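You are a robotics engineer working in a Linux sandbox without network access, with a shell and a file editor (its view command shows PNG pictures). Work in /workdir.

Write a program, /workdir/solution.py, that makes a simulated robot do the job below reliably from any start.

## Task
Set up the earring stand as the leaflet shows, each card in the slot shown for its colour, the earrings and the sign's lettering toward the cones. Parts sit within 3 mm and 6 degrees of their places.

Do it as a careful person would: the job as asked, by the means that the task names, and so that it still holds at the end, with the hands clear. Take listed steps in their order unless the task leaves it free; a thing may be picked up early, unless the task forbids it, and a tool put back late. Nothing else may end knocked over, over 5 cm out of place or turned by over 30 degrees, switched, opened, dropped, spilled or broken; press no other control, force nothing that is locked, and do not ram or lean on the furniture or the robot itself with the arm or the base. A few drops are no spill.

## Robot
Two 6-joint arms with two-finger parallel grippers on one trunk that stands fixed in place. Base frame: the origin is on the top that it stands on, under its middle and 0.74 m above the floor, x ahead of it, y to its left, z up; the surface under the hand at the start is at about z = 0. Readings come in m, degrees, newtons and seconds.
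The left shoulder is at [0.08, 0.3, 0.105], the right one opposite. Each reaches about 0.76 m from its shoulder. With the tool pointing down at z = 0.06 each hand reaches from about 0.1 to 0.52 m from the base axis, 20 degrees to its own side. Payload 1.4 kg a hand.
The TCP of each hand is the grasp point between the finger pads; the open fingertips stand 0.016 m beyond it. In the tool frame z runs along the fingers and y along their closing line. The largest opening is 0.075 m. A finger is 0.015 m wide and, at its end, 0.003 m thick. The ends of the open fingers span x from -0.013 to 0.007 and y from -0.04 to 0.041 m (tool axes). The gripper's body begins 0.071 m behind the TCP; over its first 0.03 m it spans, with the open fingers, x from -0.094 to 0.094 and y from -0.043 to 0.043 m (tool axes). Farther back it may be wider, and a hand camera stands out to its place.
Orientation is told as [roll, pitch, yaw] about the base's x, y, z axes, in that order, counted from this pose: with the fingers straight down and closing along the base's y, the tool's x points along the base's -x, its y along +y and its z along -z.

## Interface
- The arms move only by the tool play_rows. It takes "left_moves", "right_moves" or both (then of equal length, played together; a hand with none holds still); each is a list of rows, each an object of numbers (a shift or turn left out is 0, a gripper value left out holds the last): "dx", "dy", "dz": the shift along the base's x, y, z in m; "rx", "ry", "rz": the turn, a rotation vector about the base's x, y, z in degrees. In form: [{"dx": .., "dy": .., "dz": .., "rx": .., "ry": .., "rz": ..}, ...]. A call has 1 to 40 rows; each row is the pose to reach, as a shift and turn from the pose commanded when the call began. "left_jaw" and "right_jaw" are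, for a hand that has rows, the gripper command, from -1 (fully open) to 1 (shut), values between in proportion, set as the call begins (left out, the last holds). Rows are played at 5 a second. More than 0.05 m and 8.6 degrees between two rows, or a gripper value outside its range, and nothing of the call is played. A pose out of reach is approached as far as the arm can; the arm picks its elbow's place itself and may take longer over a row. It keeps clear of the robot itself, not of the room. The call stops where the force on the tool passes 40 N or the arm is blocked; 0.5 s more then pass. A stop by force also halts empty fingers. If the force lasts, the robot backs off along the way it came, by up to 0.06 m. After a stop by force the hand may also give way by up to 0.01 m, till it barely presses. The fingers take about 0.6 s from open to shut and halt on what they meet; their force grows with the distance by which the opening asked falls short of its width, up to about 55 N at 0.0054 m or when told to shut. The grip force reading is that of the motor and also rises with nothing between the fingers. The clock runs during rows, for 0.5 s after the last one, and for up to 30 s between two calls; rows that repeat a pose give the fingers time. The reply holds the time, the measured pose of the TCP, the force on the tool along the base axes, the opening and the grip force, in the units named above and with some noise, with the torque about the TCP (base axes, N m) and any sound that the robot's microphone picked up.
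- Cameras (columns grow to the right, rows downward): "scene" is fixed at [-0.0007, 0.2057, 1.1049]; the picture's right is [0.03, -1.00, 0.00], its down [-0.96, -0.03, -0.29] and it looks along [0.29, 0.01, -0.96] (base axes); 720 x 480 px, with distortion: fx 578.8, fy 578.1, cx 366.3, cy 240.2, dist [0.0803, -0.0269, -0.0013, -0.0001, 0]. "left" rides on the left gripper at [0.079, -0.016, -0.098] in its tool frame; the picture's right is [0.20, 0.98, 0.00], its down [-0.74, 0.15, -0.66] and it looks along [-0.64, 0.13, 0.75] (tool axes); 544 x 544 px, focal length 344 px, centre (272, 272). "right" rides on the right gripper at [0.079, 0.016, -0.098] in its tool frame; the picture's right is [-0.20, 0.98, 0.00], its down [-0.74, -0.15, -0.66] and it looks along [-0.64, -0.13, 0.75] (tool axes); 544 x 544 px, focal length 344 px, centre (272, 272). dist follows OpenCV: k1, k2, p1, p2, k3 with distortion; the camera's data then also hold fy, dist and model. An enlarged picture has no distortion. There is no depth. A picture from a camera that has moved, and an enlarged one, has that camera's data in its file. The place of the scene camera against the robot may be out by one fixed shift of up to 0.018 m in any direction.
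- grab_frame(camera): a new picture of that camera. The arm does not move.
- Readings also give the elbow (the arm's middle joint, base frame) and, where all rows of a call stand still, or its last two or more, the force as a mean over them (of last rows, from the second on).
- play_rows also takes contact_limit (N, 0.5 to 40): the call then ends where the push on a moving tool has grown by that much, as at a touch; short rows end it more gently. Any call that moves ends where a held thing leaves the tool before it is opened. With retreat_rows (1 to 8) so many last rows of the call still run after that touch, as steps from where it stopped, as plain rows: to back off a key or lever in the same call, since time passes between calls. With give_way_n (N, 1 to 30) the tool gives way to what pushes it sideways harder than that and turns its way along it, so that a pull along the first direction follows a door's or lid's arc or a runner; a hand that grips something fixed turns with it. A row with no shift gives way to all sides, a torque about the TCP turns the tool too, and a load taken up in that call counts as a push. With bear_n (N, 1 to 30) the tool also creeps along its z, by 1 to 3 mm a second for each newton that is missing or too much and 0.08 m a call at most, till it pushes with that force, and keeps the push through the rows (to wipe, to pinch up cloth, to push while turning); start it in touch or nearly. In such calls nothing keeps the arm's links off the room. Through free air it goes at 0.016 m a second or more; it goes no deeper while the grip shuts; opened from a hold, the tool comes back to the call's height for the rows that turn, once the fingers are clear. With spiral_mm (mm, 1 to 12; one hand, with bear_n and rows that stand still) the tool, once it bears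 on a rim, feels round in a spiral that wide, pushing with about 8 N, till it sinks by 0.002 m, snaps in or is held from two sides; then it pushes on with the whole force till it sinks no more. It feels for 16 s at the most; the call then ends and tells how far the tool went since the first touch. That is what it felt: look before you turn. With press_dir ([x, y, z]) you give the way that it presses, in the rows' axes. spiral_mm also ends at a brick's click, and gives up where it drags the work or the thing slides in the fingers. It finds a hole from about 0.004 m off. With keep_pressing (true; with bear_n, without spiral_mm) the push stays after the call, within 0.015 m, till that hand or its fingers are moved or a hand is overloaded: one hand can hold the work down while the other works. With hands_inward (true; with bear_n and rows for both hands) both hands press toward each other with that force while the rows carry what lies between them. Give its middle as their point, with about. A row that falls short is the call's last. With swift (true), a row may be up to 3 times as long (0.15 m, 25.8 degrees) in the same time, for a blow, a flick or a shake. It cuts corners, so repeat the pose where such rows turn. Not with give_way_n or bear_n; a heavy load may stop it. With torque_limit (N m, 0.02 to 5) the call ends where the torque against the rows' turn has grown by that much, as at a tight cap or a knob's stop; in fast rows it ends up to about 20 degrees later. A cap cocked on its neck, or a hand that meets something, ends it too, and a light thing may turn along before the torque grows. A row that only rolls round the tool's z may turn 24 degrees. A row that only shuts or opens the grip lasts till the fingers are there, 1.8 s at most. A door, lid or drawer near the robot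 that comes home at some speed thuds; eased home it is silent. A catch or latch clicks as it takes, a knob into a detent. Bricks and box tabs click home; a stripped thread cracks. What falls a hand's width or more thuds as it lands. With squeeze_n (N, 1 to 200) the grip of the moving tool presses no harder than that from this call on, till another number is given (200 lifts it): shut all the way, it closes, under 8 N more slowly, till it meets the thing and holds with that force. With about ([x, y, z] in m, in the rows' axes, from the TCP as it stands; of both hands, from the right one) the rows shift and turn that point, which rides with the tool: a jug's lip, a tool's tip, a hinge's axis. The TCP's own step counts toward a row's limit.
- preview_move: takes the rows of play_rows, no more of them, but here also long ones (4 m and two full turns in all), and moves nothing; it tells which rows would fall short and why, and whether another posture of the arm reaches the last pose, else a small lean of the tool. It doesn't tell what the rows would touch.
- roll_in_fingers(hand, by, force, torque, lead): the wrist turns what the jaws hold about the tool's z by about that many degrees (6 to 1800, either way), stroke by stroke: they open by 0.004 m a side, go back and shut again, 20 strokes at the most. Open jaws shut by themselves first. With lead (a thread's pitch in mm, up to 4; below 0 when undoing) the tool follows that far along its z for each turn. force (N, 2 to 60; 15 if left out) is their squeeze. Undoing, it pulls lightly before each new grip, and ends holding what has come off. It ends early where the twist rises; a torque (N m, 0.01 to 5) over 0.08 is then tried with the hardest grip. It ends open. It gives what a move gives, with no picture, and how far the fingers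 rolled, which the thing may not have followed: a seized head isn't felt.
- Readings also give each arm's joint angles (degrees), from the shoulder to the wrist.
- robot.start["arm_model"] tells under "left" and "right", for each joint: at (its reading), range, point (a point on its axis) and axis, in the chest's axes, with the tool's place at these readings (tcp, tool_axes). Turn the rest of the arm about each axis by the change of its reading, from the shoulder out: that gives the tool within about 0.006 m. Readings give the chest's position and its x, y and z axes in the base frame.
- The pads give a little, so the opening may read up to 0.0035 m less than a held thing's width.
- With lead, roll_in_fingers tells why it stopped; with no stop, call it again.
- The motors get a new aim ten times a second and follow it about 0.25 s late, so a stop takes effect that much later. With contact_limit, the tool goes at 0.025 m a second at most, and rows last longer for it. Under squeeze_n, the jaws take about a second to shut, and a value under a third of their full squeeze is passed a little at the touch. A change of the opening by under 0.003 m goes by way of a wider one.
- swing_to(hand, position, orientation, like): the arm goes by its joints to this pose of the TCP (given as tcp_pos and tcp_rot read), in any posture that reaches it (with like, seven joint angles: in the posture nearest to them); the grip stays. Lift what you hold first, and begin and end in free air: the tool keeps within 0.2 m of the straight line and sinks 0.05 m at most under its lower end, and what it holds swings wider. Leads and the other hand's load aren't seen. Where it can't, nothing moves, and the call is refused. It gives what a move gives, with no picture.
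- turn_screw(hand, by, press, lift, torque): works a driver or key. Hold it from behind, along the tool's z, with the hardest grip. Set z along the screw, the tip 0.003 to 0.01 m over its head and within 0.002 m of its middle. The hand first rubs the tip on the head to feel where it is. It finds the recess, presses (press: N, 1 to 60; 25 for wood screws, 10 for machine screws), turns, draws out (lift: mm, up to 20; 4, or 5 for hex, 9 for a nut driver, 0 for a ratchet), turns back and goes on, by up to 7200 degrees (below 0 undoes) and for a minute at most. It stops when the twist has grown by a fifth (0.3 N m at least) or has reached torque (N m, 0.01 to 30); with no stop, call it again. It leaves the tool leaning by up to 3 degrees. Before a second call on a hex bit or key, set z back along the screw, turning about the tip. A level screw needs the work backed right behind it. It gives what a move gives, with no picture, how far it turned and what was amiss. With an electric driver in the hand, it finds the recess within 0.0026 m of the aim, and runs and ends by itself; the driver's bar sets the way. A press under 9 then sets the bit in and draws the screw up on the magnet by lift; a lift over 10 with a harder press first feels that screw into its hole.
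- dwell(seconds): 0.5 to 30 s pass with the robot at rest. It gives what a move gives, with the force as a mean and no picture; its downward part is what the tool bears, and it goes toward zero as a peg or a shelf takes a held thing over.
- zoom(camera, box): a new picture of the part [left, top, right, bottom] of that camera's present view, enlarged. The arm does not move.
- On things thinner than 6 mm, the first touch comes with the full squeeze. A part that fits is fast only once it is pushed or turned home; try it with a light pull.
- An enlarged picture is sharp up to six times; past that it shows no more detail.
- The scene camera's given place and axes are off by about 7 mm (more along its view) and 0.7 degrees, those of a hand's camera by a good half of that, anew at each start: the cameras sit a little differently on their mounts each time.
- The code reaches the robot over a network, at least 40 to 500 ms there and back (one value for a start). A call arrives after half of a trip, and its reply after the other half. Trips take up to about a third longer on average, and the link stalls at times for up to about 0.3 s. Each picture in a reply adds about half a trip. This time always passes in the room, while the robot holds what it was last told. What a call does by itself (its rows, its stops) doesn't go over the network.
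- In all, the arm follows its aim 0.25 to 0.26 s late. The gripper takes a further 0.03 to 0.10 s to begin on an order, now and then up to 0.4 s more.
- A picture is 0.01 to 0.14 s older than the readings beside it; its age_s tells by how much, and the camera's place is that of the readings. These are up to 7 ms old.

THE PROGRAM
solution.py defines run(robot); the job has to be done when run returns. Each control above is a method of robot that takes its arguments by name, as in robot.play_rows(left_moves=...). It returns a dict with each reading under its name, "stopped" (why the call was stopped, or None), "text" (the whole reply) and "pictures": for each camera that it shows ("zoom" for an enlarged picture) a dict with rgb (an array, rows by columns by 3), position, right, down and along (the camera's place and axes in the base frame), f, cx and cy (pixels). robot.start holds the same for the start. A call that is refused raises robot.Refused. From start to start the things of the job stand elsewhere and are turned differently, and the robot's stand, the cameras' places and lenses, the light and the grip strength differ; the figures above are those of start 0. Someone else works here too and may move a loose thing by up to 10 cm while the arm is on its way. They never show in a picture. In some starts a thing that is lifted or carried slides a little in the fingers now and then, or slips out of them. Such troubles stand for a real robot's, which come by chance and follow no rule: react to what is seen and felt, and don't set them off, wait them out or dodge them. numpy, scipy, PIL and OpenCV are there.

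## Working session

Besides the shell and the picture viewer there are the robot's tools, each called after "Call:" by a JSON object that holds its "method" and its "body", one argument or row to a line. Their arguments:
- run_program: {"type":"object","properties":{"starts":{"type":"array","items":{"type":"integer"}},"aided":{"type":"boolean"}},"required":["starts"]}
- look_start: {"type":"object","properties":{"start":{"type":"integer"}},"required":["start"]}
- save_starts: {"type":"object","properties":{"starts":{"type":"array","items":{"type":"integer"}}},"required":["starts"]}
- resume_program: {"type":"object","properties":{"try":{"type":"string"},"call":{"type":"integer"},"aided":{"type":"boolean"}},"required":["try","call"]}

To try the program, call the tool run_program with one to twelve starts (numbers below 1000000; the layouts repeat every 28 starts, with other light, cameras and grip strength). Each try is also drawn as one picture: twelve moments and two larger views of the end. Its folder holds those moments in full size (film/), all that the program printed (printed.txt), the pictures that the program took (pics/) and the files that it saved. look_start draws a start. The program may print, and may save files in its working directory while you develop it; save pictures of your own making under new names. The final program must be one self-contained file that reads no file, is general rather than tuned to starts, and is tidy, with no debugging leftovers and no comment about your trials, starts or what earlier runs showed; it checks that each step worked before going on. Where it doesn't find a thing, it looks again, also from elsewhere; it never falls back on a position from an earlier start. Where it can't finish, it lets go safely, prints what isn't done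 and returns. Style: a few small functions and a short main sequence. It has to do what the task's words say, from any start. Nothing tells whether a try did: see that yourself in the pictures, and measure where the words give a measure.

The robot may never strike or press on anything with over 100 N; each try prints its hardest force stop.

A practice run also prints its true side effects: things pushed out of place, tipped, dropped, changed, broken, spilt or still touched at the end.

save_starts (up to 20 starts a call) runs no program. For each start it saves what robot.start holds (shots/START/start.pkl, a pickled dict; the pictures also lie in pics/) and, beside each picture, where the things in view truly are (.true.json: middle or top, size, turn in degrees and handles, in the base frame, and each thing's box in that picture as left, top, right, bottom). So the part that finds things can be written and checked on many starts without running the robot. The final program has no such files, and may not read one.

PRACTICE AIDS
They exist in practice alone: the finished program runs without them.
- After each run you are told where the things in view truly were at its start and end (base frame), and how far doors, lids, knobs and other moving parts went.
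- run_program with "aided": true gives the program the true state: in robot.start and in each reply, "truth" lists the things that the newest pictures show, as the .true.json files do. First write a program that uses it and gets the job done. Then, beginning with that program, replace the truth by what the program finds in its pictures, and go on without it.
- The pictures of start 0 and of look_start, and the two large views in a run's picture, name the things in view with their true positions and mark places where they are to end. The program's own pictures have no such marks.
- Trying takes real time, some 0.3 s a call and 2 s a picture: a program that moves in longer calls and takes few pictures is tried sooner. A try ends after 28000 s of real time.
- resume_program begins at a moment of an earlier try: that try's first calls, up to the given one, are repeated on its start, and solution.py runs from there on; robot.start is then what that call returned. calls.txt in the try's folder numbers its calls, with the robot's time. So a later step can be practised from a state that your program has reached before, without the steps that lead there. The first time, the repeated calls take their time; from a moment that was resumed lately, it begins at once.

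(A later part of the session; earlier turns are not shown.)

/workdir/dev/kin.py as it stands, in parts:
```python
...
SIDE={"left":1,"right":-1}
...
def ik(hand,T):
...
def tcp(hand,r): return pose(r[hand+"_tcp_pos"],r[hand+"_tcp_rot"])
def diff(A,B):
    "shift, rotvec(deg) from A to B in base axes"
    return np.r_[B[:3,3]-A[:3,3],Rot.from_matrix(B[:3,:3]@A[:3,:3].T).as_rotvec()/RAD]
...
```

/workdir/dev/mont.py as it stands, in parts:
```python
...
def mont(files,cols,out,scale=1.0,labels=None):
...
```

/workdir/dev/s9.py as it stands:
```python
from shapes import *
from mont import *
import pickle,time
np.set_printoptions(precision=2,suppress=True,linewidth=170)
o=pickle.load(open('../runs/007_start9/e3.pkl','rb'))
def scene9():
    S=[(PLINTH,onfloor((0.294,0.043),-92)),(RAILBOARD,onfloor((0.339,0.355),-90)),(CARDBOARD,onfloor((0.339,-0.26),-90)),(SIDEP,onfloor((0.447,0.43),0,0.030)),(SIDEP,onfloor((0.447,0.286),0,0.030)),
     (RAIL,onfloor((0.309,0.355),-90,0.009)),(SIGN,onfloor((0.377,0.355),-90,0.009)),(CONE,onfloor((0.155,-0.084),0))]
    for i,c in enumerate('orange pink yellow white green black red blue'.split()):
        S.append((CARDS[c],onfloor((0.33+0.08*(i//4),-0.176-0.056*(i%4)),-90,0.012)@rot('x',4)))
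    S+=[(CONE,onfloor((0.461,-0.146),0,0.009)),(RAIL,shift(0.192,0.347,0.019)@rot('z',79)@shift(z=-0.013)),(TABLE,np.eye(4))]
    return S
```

```bash
cd /workdir; ls; ls dev runs; cat dev/kin.py
```

```text
dev
pics
runs
shots
solution.py
start0
v
dev:
ba.py
ba1.pkl
ba1.py
e1.py
e2.py
e3.py
e4.py
err1.py
feas.py
kin.py
mont.py
plan0.py
rect.py
s9.py
shapes.py
vis.py

runs:
003_start0
004_start0
005_start32
006_start37
007_start9
008_start0
008_start11
008_start16
008_start2
008_start23
008_start26
import numpy as np, cv2
from scipy.spatial.transform import Rotation as Rot
RAD=np.pi/180
SIDE={"left":1,"right":-1}
def rot(axis,deg):
    a=np.asarray(deg,float)*RAD; c,s=np.cos(a),np.sin(a)
    i,j={"x":(1,2),"y":(2,0),"z":(0,1)}[axis]
    T=np.zeros(a.shape+(4,4))+np.eye(4)
    T[...,i,i]=c;T[...,j,j]=c;T[...,j,i]=s;T[...,i,j]=-s
    return T
def shift(x=0,y=0,z=0):
    x,y,z=np.broadcast_arrays(x,y,z)
    T=np.zeros(x.shape+(4,4))+np.eye(4)
    T[...,0,3]=x;T[...,1,3]=y;T[...,2,3]=z
    return T
inv=np.linalg.inv
DOWN=np.diag([-1.,1,-1,1])
def pose(p,rpy):
    return shift(*p)@rot("z",rpy[2])@rot("y",rpy[1])@rot("x",rpy[0])@DOWN
L1,L2,L3,L4,L5=0.264,0.2523,0.074,0.1662,0.044
QLO=np.array([-148,-88,2,-88,-88,-118.]);QHI=np.array([148,118,175,88,88,118.])
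def links(hand,q):
    q=np.asarray(q,float)
    a=shift(0.06,0.3*SIDE[hand],0.105)@rot("z",q[...,0])@shift(0.02)@rot("y",q[...,1])
    b=a@shift(z=L1)@rot("y",q[...,2]-103.76)
    c=b@shift(L2)@rot("y",q[...,3]-76.24)
    d=c@shift(z=-L3)@rot("x",q[...,4])@rot("z",q[...,5])@DOWN
    return a,b,c,d,d@shift(L5,0,L4)
def fk(hand,q): return links(hand,q)[-1]
def ik(hand,T):
    W=(T@shift(-L5,0,-L4))[...,:3,3]-[0.06,0.3*SIDE[hand],0.105]
    az=np.arctan2(W[...,1],W[...,0])/RAD
    M=rot("z",-az)@T@DOWN
    pitch=np.arctan2(M[...,0,2],M[...,2,2]); q5=-np.arcsin(np.clip(M[...,1,2],-1,1))/RAD; q6=np.arctan2(M[...,1,0],M[...,1,1])/RAD
    r=np.hypot(W[...,0],W[...,1])-0.02+L3*np.sin(pitch); h=W[...,2]+L3*np.cos(pitch)
    c=(r*r+h*h-L1**2-L2**2)/(2*L1*L2)
    bend=np.where(abs(c)<=1,np.arccos(np.clip(c,-1,1)),np.nan)
    q2=(np.arctan2(r,h)-np.arctan2(L2*np.sin(bend),L1+L2*np.cos(bend)))/RAD
    q3=bend/RAD+13.76
    return np.stack([az,q2,q3,pitch/RAD+180-q2-q3,q5,q6],-1)
def joints(hand,r):
    a=r[hand+"_joint angles"];s=SIDE[hand]
    return np.array([-s*a[0],a[1],a[3],a[4],s*(a[5]-90),s*a[6]])
def tcp(hand,r): return pose(r[hand+"_tcp_pos"],r[hand+"_tcp_rot"])
def diff(A,B):
    "shift, rotvec(deg) from A to B in base axes"
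    return np.r_[B[:3,3]-A[:3,3],Rot.from_matrix(B[:3,:3]@A[:3,:3].T).as_rotvec()/RAD]
def campose(p):
    T=np.eye(4);T[:3,:3]=Rot.from_matrix(np.array([p["right"],p["down"],p["along"]]).T).as_matrix();T[:3,3]=p["position"];return T
def margin(q): return np.nan_to_num(np.minimum(q-QLO,QHI-q).min(-1),nan=-99)
def play(robot,hand,A,path,**kw):
    "path: list of poses; relative to A"
    r=None
    for i in range(0,len(path),40):
        rows=[dict(zip(("dx","dy","dz","rx","ry","rz"),map(float,diff(A,T)))) for T in path[i:i+40]]
        r=robot.play_rows(**{hand+"_moves":rows},**kw); A=path[min(i+39,len(path)-1)]
        if r["stopped"]: print("STOP",r["stopped"]); break
    return r
def jpath(hand,qa,qb,step=0.035,ang=7):
    n=1
    while True:
        P=fk(hand,np.linspace(qa,qb,n+1)); d=np.array([diff(P[i],P[i+1]) for i in range(n)])
        if np.linalg.norm(d[:,:3],axis=1).max()<step and np.linalg.norm(d[:,3:],axis=1).max()<ang: return list(P[1:])
        n+=1+n//8
def lpath(A,B,step=0.03,ang=7):
    d=diff(A,B); n=int(max(np.linalg.norm(d[:3])/step,np.linalg.norm(d[3:])/ang))+1
    out=[]
    for t in np.arange(1,n+1)/n:
        T=A.copy();T[:3,3]+=t*d[:3];T[:3,:3]=Rot.from_rotvec(t*d[3:]*RAD).as_matrix()@A[:3,:3];out.append(T)
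    return out
def project(p,X):
    T=campose(p);c=(np.asarray(X)-T[:3,3])@T[:3,:3];x=c[...,0]/c[...,2];y=c[...,1]/c[...,2]
    if 'dist' in p:
        k1,k2,p1,p2,k3=p['dist'];r=x*x+y*y;g=1+k1*r+k2*r*r+k3*r**3
        x,y=x*g+2*p1*x*y+p2*(r+2*x*x),y*g+p1*(r+2*y*y)+2*p2*x*y
    return np.stack([p['f']*x+p['cx'],p.get('fy',p['f'])*y+p['cy']],-1)
def zoomat(robot,cam,pic,X,rad):
    u=project(pic,X);s=rad*pic['f']/np.linalg.norm(np.asarray(X)-pic['position'])
    h,w=pic['rgb'].shape[:2]
    b=[max(0,u[0]-s*w/h),max(0,u[1]-s),min(w,u[0]+s*w/h),min(h,u[1]+s)]
    return robot.zoom(camera=cam,box=[int(v) for v in b])['pictures']['zoom']
```

```bash
cd /workdir; cat dev/vis.py; cat dev/shapes.py; cat dev/e4.py
```

```text
from kin import *
from scipy.spatial import ConvexHull
MM=1e-3
def apply(T,P): return P@np.swapaxes(T[...,:3,:3],-1,-2)+T[...,None,:3,3]
def twist(v):
    v=np.asarray(v,float);T=shift(v[...,0],v[...,1],v[...,2])
    T[...,:3,:3]=Rot.from_rotvec(v[...,3:].reshape(-1,3)).as_matrix().reshape(v.shape[:-1]+(3,3));return T
def untwist(T): return np.r_[T[:3,3],Rot.from_matrix(T[:3,:3]).as_rotvec()]
def box(x,y,z): return np.array([(a,b,c) for a in x for b in y for c in z],float)
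def carve(x,y,z,*cuts):
    pieces=[np.array([x,y,z],float)]
    for cut in cuts:
        rest=[]
        for p in pieces:
            if any(p[k,0]>=cut[k][1] or p[k,1]<=cut[k][0] for k in range(3)): rest.append(p);continue
            for k in (2,1,0):
                for s in (0,1):
                    if (cut[k][s]-p[k,s])*(1-2*s)>0:
                        q=p.copy();q[k,1-s]=p[k,s]=cut[k][s];rest.append(q)
        pieces=rest
    return [box(*p) for p in pieces]
def lathe(profile,x=0,y=0,n=20):
    a=np.arange(n)*2*np.pi/n
    return np.array([(x+r*np.cos(t),y+r*np.sin(t),z) for r,z in profile for t in a])
def span(c,w): return (c-w/2,c+w/2)
class Shape:
    def __init__(s,*groups):
        planes,s.starts,colours,edges=[],[],[],[];s.pieces=[]
        for colour,pieces in groups:
            for pts in pieces:
                pts=np.asarray(pts,float)*MM;h=ConvexHull(pts);s.pieces.append(pts)
                eq=np.unique(h.equations.round(6)+0.0,axis=0)
                s.starts.append(len(planes));planes+=list(eq);colours+=[colour]*len(eq)
                for i,near in enumerate(h.neighbors):
                    for k,j in enumerate(near):
                        if j>i and h.equations[i,:3]@h.equations[j,:3]<0.9999:
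                            edges.append([*pts[np.delete(h.simplices[i],k)],h.equations[i,:3],h.equations[j,:3]])
        s.planes,s.colours,s.edges=np.array(planes,np.float32),np.array(colours,float),np.array(edges)
        s.owner=np.searchsorted(s.starts,np.arange(len(planes)),'right')-1
        P=np.vstack(s.pieces);s.lo,s.hi=P.min(0),P.max(0);s.mid=(s.lo+s.hi)/2
    def cast(s,o,D):
        t=np.full(len(D),np.inf);face=np.zeros(len(D),int)
        with np.errstate(all='ignore'):
            a,b=(s.lo-o)/D,(s.hi-o)/D
            k=np.flatnonzero(np.maximum(np.minimum(a,b).max(1),0)<=np.maximum(a,b).min(1))
            if len(k):
                slope=s.planes[:,:3]@D[k].T.astype(np.float32)+np.float32(1e-12);hit=-(s.planes@np.r_[o,1]).astype(np.float32)[:,None]/slope
                front=np.where(slope<0,hit,-np.inf);enter=np.maximum.reduceat(front,s.starts)
                leave=np.minimum.reduceat(np.where(slope>0,hit,np.inf),s.starts)
                enter[(enter>leave)|(enter<0)]=np.inf
                t[k]=enter.min(0);face[k]=np.where(s.owner[:,None]==enter.argmin(0),front,-np.inf).argmax(0)
        return t,face
class Cam:
    def __init__(c,pic):
        c.rgb=pic['rgb'];c.f=pic['f'];c.c=np.array([pic['cx'],pic['cy']])-0.5;c.T=campose(pic)
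        c.img=c.rgb.astype(np.float32);c.size=np.array(c.rgb.shape[1::-1])
    def pix(c,P): return c.f*P[...,:2]/np.maximum(P[...,2:],1e-3)+c.c
    def rays(c,u): return np.c_[(u-c.c)/c.f,np.ones(len(u))]
    def at(c,img,u): return cv2.remap(img,u.astype(np.float32),None,cv2.INTER_LINEAR,borderMode=cv2.BORDER_REPLICATE)
    def inside(c,u,m=3): return ((u>=m)&(u<c.size-1-m)).all(-1)
def render(cam,T,scene,u):
    "scene: list of (shape,pose). -> depth, index, colour, normal"
    D=cam.rays(u);depth=np.full(len(u),np.inf);who=np.full(len(u),-1);col=np.full((len(u),3),np.nan);nor=np.zeros((len(u),3))
    for i,(shape,X) in enumerate(scene):
        M=inv(X)@T;t,f=shape.cast(M[:3,3],D@M[:3,:3].T);k=t<depth
        depth[k]=t[k];who[k]=i;col[k]=shape.colours[f[k]];nor[k]=shape.planes[f[k],:3]@X[:3,:3].T
    return depth,who,col*(0.72+0.28*nor[:,2:]),nor
def outline(cam,T,scene,ids,gap=7):
    "visible edge samples of scene[ids]: camera-frame points, image normals, owner, local dir"
    P,D,W=[],[],[]
    for i in ids:
        shape,X=scene[i];M=inv(T)@X;e=shape.edges;eye=inv(M)[:3,3]
        f1,f2=[((eye-e[:,0])*e[:,k]).sum(1)>0 for k in (2,3)]
        e=e[np.where((e[:,2]*e[:,3]).sum(1)<0.8,f1|f2,f1!=f2)]
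        a,b=apply(M,e[:,0]),apply(M,e[:,1])
        n=np.linalg.norm(b-a,axis=1)*cam.f/np.maximum((a+b)[:,2]/2,0.1)/gap
        n=np.floor(n+(np.arange(len(n))*0.618)%1).astype(int);k=np.repeat(np.arange(len(n)),n)
        t=(np.arange(len(k))-(np.cumsum(n)-n)[k]+0.5)/n[k]
        P.append(a[k]+t[:,None]*(b-a)[k]);D.append((b-a)[k]);W.append(np.full(len(k),i))
    P,D,W=np.vstack(P),np.vstack(D),np.concatenate(W)
    u=cam.pix(P);k=(P[:,2]>0.02)&cam.inside(u);P,D,W,u=P[k],D[k],W[k],u[k]
    t=D[:,:2]*P[:,2:]-P[:,:2]*D[:,2:];N=t[:,::-1]*[1,-1]/(np.linalg.norm(t,axis=1,keepdims=True)+1e-12)
    if not len(P): return P,N,W,D
    d,who,col,nor=[np.split(v,2) for v in render(cam,T,scene,np.vstack([u+0.05*N,u-0.05*N]))]
    near=np.minimum(*d);z=P[:,2]
    with np.errstate(invalid='ignore'):
        k=(abs(near-z)<0.001)&((abs(d[0]-d[1])>0.001)|((nor[0]*nor[1]).sum(1)<0.8)|(abs(col[0]-col[1]).sum(1)>30))
    return P[k],N[k],W[k],D[k]
def contrast(cam,T,scene,P,N,d):
    u=cam.pix(P);a,b=np.split(np.log(render(cam,T,scene,np.vstack([u+d*N,u-d*N]))[2]+15),2)
    return np.nan_to_num(a-b)
def jac(cam,P,M):
    "d pixel / d twist (twist in frame M, given in camera axes): N,2,6"
    R=M[:3,:3];G=np.concatenate([np.broadcast_to(R.T,(len(P),3,3)),np.cross(R.T[None],(P-M[:3,3])[:,None])],1)
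    return (cam.f*(G[...,:2]-G[...,2:]*(P[:,:2]/P[:,2:])[:,None])/P[:,2,None,None]).transpose(0,2,1)
def agree(o,e):
    size=np.linalg.norm(e,axis=-1);sure=np.clip(size/0.5-0.3,0,1);unit=(e/(size[:,None]+1e-9)).astype(np.float32)
    mag=np.sqrt(np.einsum('...k,...k',o,o));along=np.einsum('...nk,nk->...n',o,unit)
    return sure*np.clip(along,-0.05,None)/(mag+0.15+0.2*size)+(1-sure)*0.4*mag/(mag+0.2)
def moved(scene,ids,X): return [(s,X@T) if i in ids else (s,T) for i,(s,T) in enumerate(scene)]
def search(cam,T,scene,ids,F,sigma,rng,n=2500):
    "best rigid move of scene[ids]: twist in frame F"
    P,N,W,_=outline(cam,T,scene,ids)
    if len(P)<8: return np.zeros(6)
    k=rng.permutation(len(P))[:260];P,N=P[k],N[k]
    M=inv(T)@F;L=apply(inv(M),P).astype(np.float32);J=jac(cam,P,M)*sigma
    Jn=np.einsum('ni,nij->nj',N,J);A=Jn.T@Jn/len(P)
    d=np.clip(np.sqrt(np.trace(A))/3,1.5,9);Z=rng.normal(size=(n,6));Z[0]=0
    while True:
        e=contrast(cam,T,scene,P,N,d);img=np.log(cv2.GaussianBlur(cam.img,(0,0),0.4*d)+15)
        step=np.linalg.cholesky(inv(np.eye(6)*2+A/(0.7*d)**2))
        for _ in range(2):
            u=cam.pix(apply((M@twist(Z*sigma)).astype(np.float32),L))
            s=np.where(cam.inside(u,0),agree(cam.at(img,u+d*N)-cam.at(img,u-d*N),e),0.15).mean(1)-0.003*(Z*Z).sum(1)
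            top=Z[np.argsort(-s)[:30]]
            Z=np.vstack([top,top[(rng.random(500)**2*30).astype(int)]+rng.normal(size=(500,6))@step.T])
        if d<=1.5: return top[0]*sigma
        d=max(1.5,d*0.6)
def measure(cam,T,scene,ids,reach=3,gap=7):
    P,N,W,D=outline(cam,T,scene,ids,gap)
    if not len(P): return P,N,W,D,np.zeros(0),np.zeros(0),np.zeros(0)
    e=contrast(cam,T,scene,P,N,1.5);u=cam.pix(P);t=np.arange(-reach-1.5,reach+1.6,0.5)
    prof=sum(cam.at(cam.img,u+t[:,None,None]*N+s*N[:,::-1]*[1,-1]) for s in (-2,0,2))/3
    g=(prof[4:]-prof[:-4])/(prof.mean(0)+15);t=t[2:-2]
    size=np.linalg.norm(e,axis=1);mag=np.linalg.norm(g,axis=2)
    s=np.where(size>0.4,np.einsum('tnk,nk->tn',g,e)/(size+1e-9),mag)
    peak=(s[1:-1]>=s[2:])&(s[1:-1]>s[:-2])
    k=(np.where(peak,s[1:-1],0)*np.exp(-0.5*(t[1:-1,None]/reach*1.5)**2)).argmax(0)+1;i=np.arange(len(P))
    a,b,c=s[k-1,i],s[k,i],s[k+1,i]
    r=t[k]+0.25*(c-a)/np.maximum(2*b-a-c,1e-6)
    w=np.where(peak[k-1,i],np.clip((b-0.04)/0.2,0,1),0)
    return P,N,W,D,np.where(w>0,r,0),w,size
def refine(cam,T,scene,ids,F,sigma,v,rounds=2):
    for it in range(rounds):
        X=F@twist(v)@inv(F);P,N,W,D,r,w,size=measure(cam,T,moved(scene,ids,X),ids,3 if it==0 else 2)
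        if len(P)<4: return v,0,np.zeros((6,6))
        J=np.einsum('ni,nij->nj',N,jac(cam,P,inv(T)@F@shift(*v[:3])))*sigma;dz=np.zeros(6)
        for c in (2,1.2,0.8,0.6):
            k=w/(1+((r-J@dz)/c)**2)**2;H=(J.T*k)@J
            dz=np.linalg.solve(H+np.eye(6),(J.T*k)@r-v/np.maximum(sigma,1e-9))
        v=v+dz*sigma
    good=np.clip(size/0.5,0.2,1)
    return v,(good*(w>0.2)*(abs(r-J@dz)<1)).sum()/good.sum(),H/np.outer(sigma+1e-9,sigma+1e-9)
def fit(cam,T,scene,ids,F,sigma,rng=np.random.default_rng(0)):
    sigma=np.array(sigma,float)*[MM,MM,MM,RAD,RAD,RAD]
    v,q,H=refine(cam,T,scene,ids,F,sigma,search(cam,T,scene,ids,F,sigma,rng))
    return F@twist(v)@inv(F),q,H
def draw(cam,T,scene,ids,s=2):
    im=cv2.resize((255*(cam.rgb[...,::-1]/255.)**0.7).astype(np.uint8),None,fx=s,fy=s,interpolation=cv2.INTER_CUBIC)
    P,N,W,D,r,w,size=measure(cam,T,scene,ids,gap=5)
    for u,a,b in zip(cam.pix(P),r,w):
        cv2.circle(im,tuple(int(x) for x in ((u+0.5)*s-0.5)*16),18,(0,255,0) if b>0.2 and abs(a)<1 else (0,0,255),-1,cv2.LINE_AA,4)
    return im
from vis import *
SLATE,OAK,BEECH,WALNUT,TEAK,NAVY,BRASS,CHALK,GREY,BLACK=(70,75,82),(215,175,115),(235,195,135),(125,88,72),(175,122,82),(45,50,75),(200,160,50),(225,222,212),(145,150,160),(55,55,55)
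XS=(-84,-28,28,84)
PLINTH=Shape((SLATE,carve(span(0,280),span(0,184),(2.5,22),*[(span(x,7),span(20,91),(3,22)) for x in (-120,120)])),(BRASS,[lathe([(3,22),(3,36)],x,-66,12) for x in (-56,56)]))
SIDEP=Shape((OAK,carve(span(0,6),span(0,122),(0,183),((-9,9),(-61,35.2),(88,183)),((-9,9),(-61,-14.5),(38,183)),((-9,9),span(10,23.5),(80,183)),((-9,9),span(-38,23.5),(30,183)),((-9,9),span(48,5.2),(163.5,183)))+[box(span(0,6),span(0,89),(-18,0))]))
RAIL=Shape((WALNUT,carve(span(0,270),span(0,22),(0,26),*[(span(x,7.5),(-20,20),(0,7)) for x in (-120,120)],*[(span(x,51),span(0,4.4),(14,26)) for x in XS])))
SIGN=Shape((NAVY,carve(span(0,270),span(0,4),(0,48),*[(span(x,7.5),(-20,20),(0,8)) for x in (-120,120)])))
CONE=Shape((CHALK,[lathe([(14,0),(14,15),(4,54)])]))
RAILBOARD=Shape((BEECH,[box(span(0,260),span(0,260),(2.5,9))]),(TEAK,[box(span(0,280),span(109,28),(9,27)),box(span(0,140),(27,36.5),(9,20)),box(span(0,140),(41.5,51),(9,20))]))
CARDBOARD=Shape((BEECH,[box(span(0,260),span(0,260),(2.5,9))]),(TEAK,sum([carve(span(0,241),span(y,22),(9,23),*[(span(x,50.5),span(y,3.8),(12,23)) for x in XS]) for y in (-5,75)],[])))
CARDCOL=dict(yellow=(220,190,40),blue=(40,85,165),orange=(230,115,45),black=(45,45,45),red=(175,45,45),white=(235,232,222),green=(50,125,60),pink=(235,150,190))
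CARDS={k:Shape((c,[box(span(0,48),span(0,1.5),(0,64))])) for k,c in CARDCOL.items()}
TABLE=Shape((GREY,[box((-300,750),(-900,900),(-30,2.5))]))
LEAF=Shape((CHALK,[[(x,y+t,z) for x in (-220,220) for y,z in ((-70,0),(70,266)) for t in (0,3)],box((-220,220),(-70,70),(0,5))]))
def fingers(op,s0=1):
    P=[]
    for s in (1,-1):
        f=lambda pts:np.array(pts,float)*[1,s*s0,1]+[0,s*s0*op*500,0]
        P+=[f([(x,y,16) for x in (-6,7) for y in (0,3)]+[(x,y,-12) for x in (-32,7) for y in (0,7)]),
            f([(x,y,-12) for x in (-32,7) for y in (0,7)]+[(x,y,-52) for x in (-85,7) for y in (0,24)]),f(box((-95,7),(0,25),(-52,-64))),f(box((-44,7) if s==1 else (-95,-44),(-40,25),(-60,-70)))]
    return Shape((BLACK,P+[box((-94,7),(-43,43),(-88,-68)),lathe([(29,-88),(29,-190)],-44,0,10)]))
def onfloor(c,yaw,z=0): return shift(c[0],c[1],z)@rot('z',yaw)
import pickle
def run(robot):
    r=robot.start;sc=r['pictures']['scene'];out=[];rng=np.random.default_rng(0)
    Q={h:ik(h,tcp(h,r)) for h in SIDE}
    def go(q2,tag,hold=1,one=False):
        nonlocal r
        P={h:jpath(h,Q[h],q2[h]) for h in SIDE};n=max(len(p) for p in P.values())
        rows={h+'_moves':[dict(zip(("dx","dy","dz","rx","ry","rz"),map(float,diff(fk(h,Q[h]),T)))) for T in fk(h,np.linspace(Q[h],q2[h],n+1)[1:].tolist()+[q2[h]]*hold)] for h in SIDE}
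        r=robot.play_rows(**rows);Q.update(q2)
        if r['stopped']:print(r['stopped'])
        out.append((tag,dict(Q),{k:v for k,v in r.items() if k not in('pictures','truth')}))
    go({h:Q[h]+[0,-25,20,-2,0,0] for h in SIDE},'big')
    go({h:np.array([0,-25,95,65,0,0.]) for h in SIDE},'big')
    go({h:np.array([0,-70,150,20,0,0.]) for h in SIDE},'big')
    robot.zoom(camera='scene',box=[0,0,720,480])
    lf=[t for t in robot.start['truth'] if 'green' in t['name']][0]['centre']
    zoomat(robot,'scene',sc,[lf[0]+0.19,lf[1]+0.2,0.13],0.19)
    base={h:np.array([-40*SIDE[h],-10,95,60,10,20.]) for h in SIDE}
    go(base,'big')
    for i in range(8): go({h:base[h]+rng.uniform(-1,1,6)*[8,8,8,8,30,60] for h in SIDE},'big')
    go(base,'big')
    for d in [1]*14+[-1]*22+[1]*14:
        go({h:Q[h]+d*0.15 for h in SIDE},'fine',0)
    pickle.dump(out,open('e4.pkl','wb'))
```

```bash
cd /workdir; ls runs/008_start0 runs/008_start0/pics; cat dev/mont.py; cat dev/plan0.py; cat dev/feas.py; cat dev/err1.py
```

```text
runs/008_start0:
calls.txt
e4.pkl
film
film.png
pics
printed.txt
solution.py

runs/008_start0/pics:
000_left.json
000_left.png
000_right.json
000_right.png
000_scene.json
000_scene.png
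005_zoom.json
005_zoom.png
006_zoom.json
006_zoom.png
import cv2,sys,numpy as np
def mont(files,cols,out,scale=1.0,labels=None):
    ims=[cv2.imread(f) if isinstance(f,str) else f for f in files]
    ims=[cv2.resize(i,None,fx=scale,fy=scale,interpolation=cv2.INTER_AREA if scale<1 else cv2.INTER_CUBIC) for i in ims]
    h=max(i.shape[0] for i in ims);w=max(i.shape[1] for i in ims)
    rows=(len(ims)+cols-1)//cols
    M=np.zeros((rows*h,cols*w,3),np.uint8)
    for k,i in enumerate(ims):
        i=i.copy()
        if labels: cv2.putText(i,str(labels[k]),(4,16),0,0.55,(0,0,255),2)
        M[k//cols*h:k//cols*h+i.shape[0],k%cols*w:k%cols*w+i.shape[1]]=i
    cv2.imwrite(out,M)
from shapes import *
def blade():
    out=[]
    for z,x0,t in ((14.5,-7,3),(10,-11,3.6),(5,-16,4.2),(-1,-22,5),(-8,-28,6),(-16,-36,8.5),(-25,-45,12.5),(-36,-60,17),(-48,-90,23),(-60,-96,25)):
        for x in np.linspace(x0+t/2,7-t/2,int(np.ceil((7-x0-t)/max(t,7)))+1): out.append((x,t/2,z,t/2))
    return np.array(out)
BL=blade()
def hand_balls(hand,op):
    f=[(BL+[0,op*500,0,0])*[1,s,1,1] for s in (1,-1)]
    body=[(x,y,-78,13) for x in np.linspace(-83,-4,4) for y in np.linspace(-32,32,4)]+[(-44,0,z,31) for z in (-105,-135,-166)]+[(-80,0,-98,17),(88,-16*SIDE[hand],-107,18)]+[(x,-16*SIDE[hand]*(x+44)/130,-122+(x+10)/9,6) for x in range(-5,75,13)]
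    return np.vstack(f+[body])*MM
NF=2*len(BL)
ARM=[(0,(0,0,z),38) for z in (120,180)]+[(1,(0,0,0),55),(1,(50,0,25),50)]+[(1,(x,0,25*(1-x/252)),35) for x in (110,160,210)]+[(2,(0,0,0),45),(2,(45,0,-45),35),(2,(60,0,-74),35)]
def balls(hand,q,op):
    L=links(hand,q);B=hand_balls(hand,op)
    return np.concatenate([apply(L[4],B[:,:3])]+[apply(L[k],np.array([p])*MM) for k,p,r in ARM],-2),np.r_[B[:,3],[r*MM for k,p,r in ARM]]
def gap(P,R,scene,cap=0.02):
    "P: n,m,3 -> n"
    n,m=P.shape[:2];P=P.reshape(-1,3).astype(np.float32);R=np.tile(R,n).astype(np.float32);out=np.full(n*m,cap,np.float32)
    for shape,T in scene:
        M=inv(T).astype(np.float32);L=P@M[:3,:3].T+M[:3,3]
        d=abs(L-shape.mid.astype(np.float32))-((shape.hi-shape.lo)/2).astype(np.float32)
        k=np.flatnonzero(np.maximum(np.maximum(d[:,0],d[:,1]),d[:,2])-R<cap)
        if len(k): out[k]=np.minimum(out[k],np.maximum.reduceat(shape.planes[:,:3]@L[k].T+shape.planes[:,3:],shape.starts).min(0)-R[k])
    return out.reshape(n,m).min(1)
def grasp(pts,axis,tilts):
    "closing along part axis (deg about z; 90=x, 0=y)"
    return np.array([shift(*np.array(p)*MM)@rot('z',a)@rot('y',t)@DOWN for p in pts for a0 in axis for a in (a0,a0+180) for t in tilts])
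TL=range(-70,71,10)
GR=dict(side=grasp([(0,y,z) for y,z in ((48,175),(48,150),(48,120),(48,95),(48,65),(25,80),(5,72),(-5,78),(-5,55),(-50,32),(25,55))],[90],range(-90,91,10)),
 rail=grasp([(x,0,20) for x in range(-100,101,20)],[0],TL),sign=grasp([(x,0,z) for x in range(-120,121,20) for z in (28,40)],[0],TL),
 card=grasp([(x,0,60) for x in (-12,0,12)],[0],TL),cone=grasp([(0,0,20)],range(0,180,15),range(-60,61,15)))
W=dict(side=6,rail=22,sign=4,card=1.5,cone=28)
def feas(hand,kind,shape,X,scene,lift,G=None):
    G=GR[kind] if G is None else G
    T=np.array([shift(z=z)@X@G for z in (0,lift)]+[X@G@shift(z=-0.02)]);q=ik(hand,T);ok=margin(q).min(0)>3;c=np.full(len(G),-1.);op=(W[kind]+12)*MM
    if ok.any():
        qq=q[:,ok];P,R=balls(hand,qq.reshape(-1,6),op);c[ok]=gap(P,R,scene).reshape(3,-1).min(0)
        B=hand_balls(hand,op);c[ok]=np.minimum(c[ok],gap(apply(G[ok],B[:,:3]),B[:,3],[(shape,np.eye(4))]))
    return c
from plan0 import *
import json
def layout(s):
    T=[]
    for k in (s,s+28):
        try: t=json.load(open(f'../shots/{k}/pics/000_scene.true.json'))['things']
        except: continue
        if len(t)>len(T):T=t
    by=lambda n:[x for x in T if x['name']==n]
    P=by('slate plinth')[0];P=onfloor(P['centre'],P['yaw'])
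    sg=by('earring sign')[0];SG=onfloor(sg['centre'],sg['yaw'],0.009);RB=SG@shift(0,-0.039,-0.009)
    g=by('green display card')[0];CB=onfloor(g['centre'],g['yaw'])@shift(0.084,-0.069)
    D=dict(plinth=(PLINTH,P),rb=(RAILBOARD,RB),cb=(CARDBOARD,CB),sign=(SIGN,SG),table=(TABLE,np.eye(4)),leaf=(LEAF,onfloor(CB[:2,3]+[0.263,0.285],-90)),
       wall=(Shape((GREY,[box((405,500),(-2000,2000),(0,900)),box((-900,500),(900,1000),(0,900))])),shift(*CB[:3,3])),
       pole=(Shape((GREY,[lathe([(55,0),(55,60),(30,100),(30,400)])]+[lathe([(50,0),(50,135)],65,y) for y in (-300,300)])),np.eye(4)))
    for i,x in enumerate(by('stepped side')): D[f'side{i}']=(SIDEP,onfloor(x['centre'],x['yaw'],0.029))
    for i,x in enumerate(by('slotted rail')): D[f'rail{i}']=(RAIL,onfloor(x['centre'],x['yaw'],x['centre'][2]-0.013))
    for i,x in enumerate(by('ring cone')): D[f'cone{i}']=(CONE,onfloor(x['centre'],0,x['centre'][2]-0.027) if x['centre'][2]>0.02 else shift(*x['centre'])@rot('z',x['yaw'])@rot('y',100)@shift(z=-0.027))
    for i,c in enumerate('orange pink yellow white green black red blue'.split()): D[c]=(CARDS[c],CB@shift(XS[i%4]*MM,-0.005+0.08*(i//4),0.012))
    return D
GOALS=[('side0','side',shift(-.12,.02,.022),.026),('side1','side',shift(.12,.02,.022),.026),('rail0','rail',shift(0,-.018,.045),.024),('rail1','rail',shift(0,.03,.095),.024)]+\
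 [(c,'card',shift(XS[i%4]*MM,.03-.048*(i//4),.109-.05*(i//4)),.018) for i,c in enumerate('yellow blue orange black red white green pink'.split())]+[('sign','sign',shift(0,.068,.1775),.034),('cone0','cone',shift(-.056,-.066,.022),.02),('cone1','cone',shift(.056,-.066,.022),.02)]
if __name__=='__main__':
  for s in range(28):
    D=layout(s);P=D['plinth'][1];out=[]
    for n,kind,X,lift in GOALS:
        if n not in D: continue
        sh,X0=D.pop(n);S=list(D.values());r=''
        pk={h:feas(h,kind,sh,X0,S,0.025)>0.002 for h in SIDE};pl={h:feas(h,kind,sh,P@X,S,lift)>0.002 for h in SIDE}
        for h in SIDE:
            if (pk[h]&pl[h]).any() or (kind=='rail' and (pk[h]&(feas(h,kind,sh,P@X@rot('z',180),S,lift)>0.002)).any()) or (kind=='cone' and (pk[h].reshape(24,-1).any(0)&pl[h].reshape(24,-1).any(0)).any()): r+=h[0].upper()
        if not r: r='('+''.join(h[0] for h in SIDE if pk[h].any())+'>'+''.join(h[0] for h in SIDE if pl[h].any())+')'
        out.append('%-7s'%r);D[n]=(sh,P@X)
    print('%2d %4d'%(s,np.degrees(np.arctan2(P[1,0],P[0,0]))),P[:2,3].round(2),*out)
from s9 import *
from scipy.optimize import least_squares
par,objs,TT=pickle.load(open('ba1.pkl','rb'))
U=np.array([MM]*3+[RAD]*3)
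def grav(h,q):
    a,b,c,d,e=links(h,q);m=[(a@[0,0,0.13,1],1.3),(b@[0.13,0,0,1],0.9),(c@[0,0,-0.04,1],0.7),(d@[0,0,0.07,1],0.9)]
    x5=c@shift(z=-L3);out=[0]
    for F,ax,k in ((a,1,0),(b,1,1),(c,1,2),(x5,0,3),(d,2,3)):
        out.append(sum(np.cross(p[:3]-F[:3,3],[0,0,-9.81*w])@F[:3,ax] for p,w in m[k:]))
    return np.array(out)
for h in SIDE:
    I=[i for i in TT if o[i][0]==h and i not in (3,22,133)]
    Tt=np.array([tcp(h,o[i][3]) for i in I]);Cr=np.array([campose(o[i][4]) for i in I]);Ct=np.array([shift(z=0.0025)@TT[i] for i in I])
    q=ik(h,Tt);CT=inv(Tt[0])@Cr[0];g=np.array([grav(h,x) for x in q])
    dirn=np.array([np.sign(o[i][2]-o[i-1][2]) if len(o[i-1][2])==6 and o[i-1][0]==h else np.zeros(6) for i in I])
    dq=ik(h,Ct@inv(CT))-q
    if h=='left':
      for k in range(0,len(I),2): print(I[k],q[k].round(),dq[k],diff(Tt[k],Ct[k]@inv(CT))*[1e3,1e3,1e3,1,1,1])
    for name,f in (('off',lambda x:x[:6]),('off+grav',lambda x:x[:6]+x[12:18]*g),('+gsign',lambda x:x[:6]+x[12:18]*g+x[18:24]*np.tanh(g/0.1)),('+dir',lambda x:x[:6]+x[12:18]*g+x[24:30]*dirn),('+scale',lambda x:x[:6]+x[12:18]*g+x[30:36]*(q-q.mean(0))/57),('all',lambda x:x[:6]+x[12:18]*g+x[18:24]*np.tanh(g/0.1)+x[24:30]*dirn+x[30:36]*(q-q.mean(0))/57)):
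        def res(x):
            T=twist(x[36:42]*U)@fk(h,q+f(x))@twist(x[6:12]*U)
            return np.array([untwist(inv(a)@b@inv(CT))/U for a,b in zip(T,Ct)])
        s=least_squares(lambda x:np.r_[(res(x)*[1,1,1,4,4,4]).ravel(),x*np.r_[[.2]*6,[.3]*3,[2]*3,[.2]*24,[.5]*3,[3]*3]],np.zeros(42),loss='soft_l1')
        print(h,name,'rms',res(s.x).std(0));print('   ',*[s.x[k:k+6] for k in range(0,42,6) if abs(s.x[k:k+6]).max()>1e-3])
```

```bash
cd /workdir/dev; export OMP_NUM_THREADS=1; cat > f1.py <<'E'
from kin import *
import pickle
np.set_printoptions(precision=2,suppress=True,linewidth=180)
for s in (0,2,11,16,23,26):
    out=pickle.load(open(f'../runs/008_start{s}/e4.pkl','rb'))
    for h in SIDE:
        E=np.array([ik(h,tcp(h,r))-Q[h] for t,Q,r in out]);tags=np.array([t for t,_,_ in out])
        F=np.array([r[h+'_wrist_force'] for t,Q,r in out])
        f=E[tags=='fine'];b=E[tags=='big']
        print(s,h,'big sd',b[3:].std(0),'mean',b[3:].mean(0),'up',f[7:14].mean(0),'dn',f[26:36].mean(0),'sd',f[26:36].std(0),'F',abs(F[3:]).max(0))
    print('dt',np.diff([r['time_s'] for _,_,r in out])[-5:])
E
python f1.py; cd ..; python - <<'E'
import sys;sys.path.insert(0,'dev')
from mont import mont
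import glob
f=[sorted(glob.glob(f'runs/008_start{s}/pics/*zoom.png'))[-1] for s in (0,2,11,16,23,26)]
mont(f,2,'v/leaf6.png',1,None)
f=[sorted(glob.glob(f'runs/008_start{s}/pics/*zoom.png'))[0] for s in (0,2,11,16,23,26)]
mont(f,2,'v/full6.png',1,None)
E
```

```text
0 left big sd [0.23 0.2  0.32 0.43 0.66 0.2 ] mean [ 0.11 -0.07  0.16  0.07  0.1   0.01] up [-0.09 -0.02 -0.13  0.01 -0.18 -0.16] dn [ 0.19  0.08  0.12  0.02 -0.03  0.07] sd [0.11 0.14 0.22 0.2  0.09 0.13] F [2.3 3.2 2.3]
0 right big sd [0.2  0.21 0.23 1.1  0.41 0.38] mean [-0.01  0.03 -0.01  0.39 -0.13 -0.1 ] up [-0.08 -0.14 -0.05 -0.19 -0.11 -0.18] dn [0.03 0.16 0.13 0.06 0.15 0.04] sd [0.1  0.08 0.1  0.16 0.11 0.13] F [1.9 4.2 1.7]
dt [0.9 0.9 0.9 0.8 0.9]
2 left big sd [0.29 0.24 0.29 0.42 0.78 0.25] mean [ 0.06 -0.09  0.16  0.13  0.3   0.08] up [-0.08 -0.05  0.04 -0.03 -0.11 -0.04] dn [ 0.07  0.05  0.12  0.14 -0.07  0.04] sd [0.13 0.14 0.11 0.12 0.16 0.11] F [1.4 2.4 1.8]
2 right big sd [0.13 0.24 0.29 1.56 0.48 0.41] mean [-0.04 -0.02  0.07  0.49 -0.06  0.02] up [-0.09 -0.08  0.04 -0.05 -0.07 -0.07] dn [-0.    0.15  0.13  0.08  0.29  0.25] sd [0.07 0.1  0.13 0.1  0.13 0.12] F [3.3 3.1 2.1]
dt [0.8 0.8 0.9 0.8 0.8]
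11 left big sd [0.21 0.14 0.25 0.44 0.64 0.23] mean [0.02 0.03 0.01 0.21 0.21 0.09] up [-0.08 -0.05 -0.01 -0.15 -0.07 -0.03] dn [ 0.15  0.32 -0.2   0.26 -0.02  0.07] sd [0.11 0.11 0.19 0.14 0.15 0.1 ] F [2.1 3.5 2.6]
11 right big sd [0.1  0.22 0.33 1.09 0.48 0.39] mean [ 0.02  0.02  0.02  0.35 -0.16 -0.06] up [-0.04 -0.1  -0.07  0.   -0.25 -0.15] dn [0.1  0.17 0.09 0.14 0.2  0.1 ] sd [0.08 0.13 0.1  0.08 0.1  0.13] F [2.  3.9 2.5]
dt [1.  1.  1.1 1.1 1. ]
16 left big sd [0.16 0.31 0.43 0.41 0.55 0.24] mean [0.05 0.   0.02 0.08 0.17 0.09] up [ 0.06 -0.07 -0.05 -0.16 -0.31 -0.18] dn [0.02 0.18 0.04 0.3  0.21 0.13] sd [0.09 0.13 0.15 0.16 0.13 0.1 ] F [1.9 1.9 2.2]
16 right big sd [0.23 0.26 0.24 0.69 0.35 0.37] mean [-0.01 -0.01  0.15  0.12 -0.09 -0.07] up [-0.02 -0.01 -0.05 -0.1  -0.14 -0.06] dn [ 0.1   0.14  0.15  0.07 -0.04 -0.05] sd [0.11 0.09 0.13 0.13 0.14 0.12] F [2.1 2.9 2.7]
dt [0.9 0.8 0.8 0.8 0.8]
23 left big sd [0.3  0.27 0.31 0.33 0.62 0.25] mean [ 0.17 -0.03  0.07  0.12  0.12  0.  ] up [-0.07 -0.07 -0.17  0.01 -0.15 -0.21] dn [-0.    0.24 -0.18  0.35  0.11  0.08] sd [0.08 0.14 0.14 0.19 0.15 0.1 ] F [2.  2.1 2.4]
23 right big sd [0.15 0.27 0.34 1.09 0.41 0.37] mean [ 0.02  0.02 -0.04  0.38 -0.14 -0.06] up [ 0.01 -0.14  0.04 -0.11  0.02 -0.06] dn [0.05 0.18 0.02 0.2  0.09 0.21] sd [0.13 0.12 0.11 0.14 0.14 0.1 ] F [1.8 2.8 2.4]
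dt [0.9 0.9 0.9 0.9 0.9]
26 left big sd [0.25 0.26 0.28 0.31 0.42 0.18] mean [0.07 0.03 0.01 0.11 0.04 0.11] up [-0.18 -0.04 -0.07 -0.06 -0.08 -0.12] dn [0.14 0.1  0.11 0.09 0.09 0.1 ] sd [0.11 0.07 0.11 0.11 0.13 0.14] F [2.1 3.7 2.4]
26 right big sd [0.16 0.17 0.21 0.96 0.33 0.3 ] mean [ 0.01 -0.09  0.1   0.2  -0.06 -0.04] up [-0.09 -0.13 -0.05 -0.18 -0.03 -0.08] dn [ 0.1   0.09  0.18  0.01 -0.   -0.08] sd [0.08 0.1  0.11 0.14 0.15 0.08] F [1.9 2.1 2. ]
dt [0.8 0.8 0.8 0.8 1. ]
```

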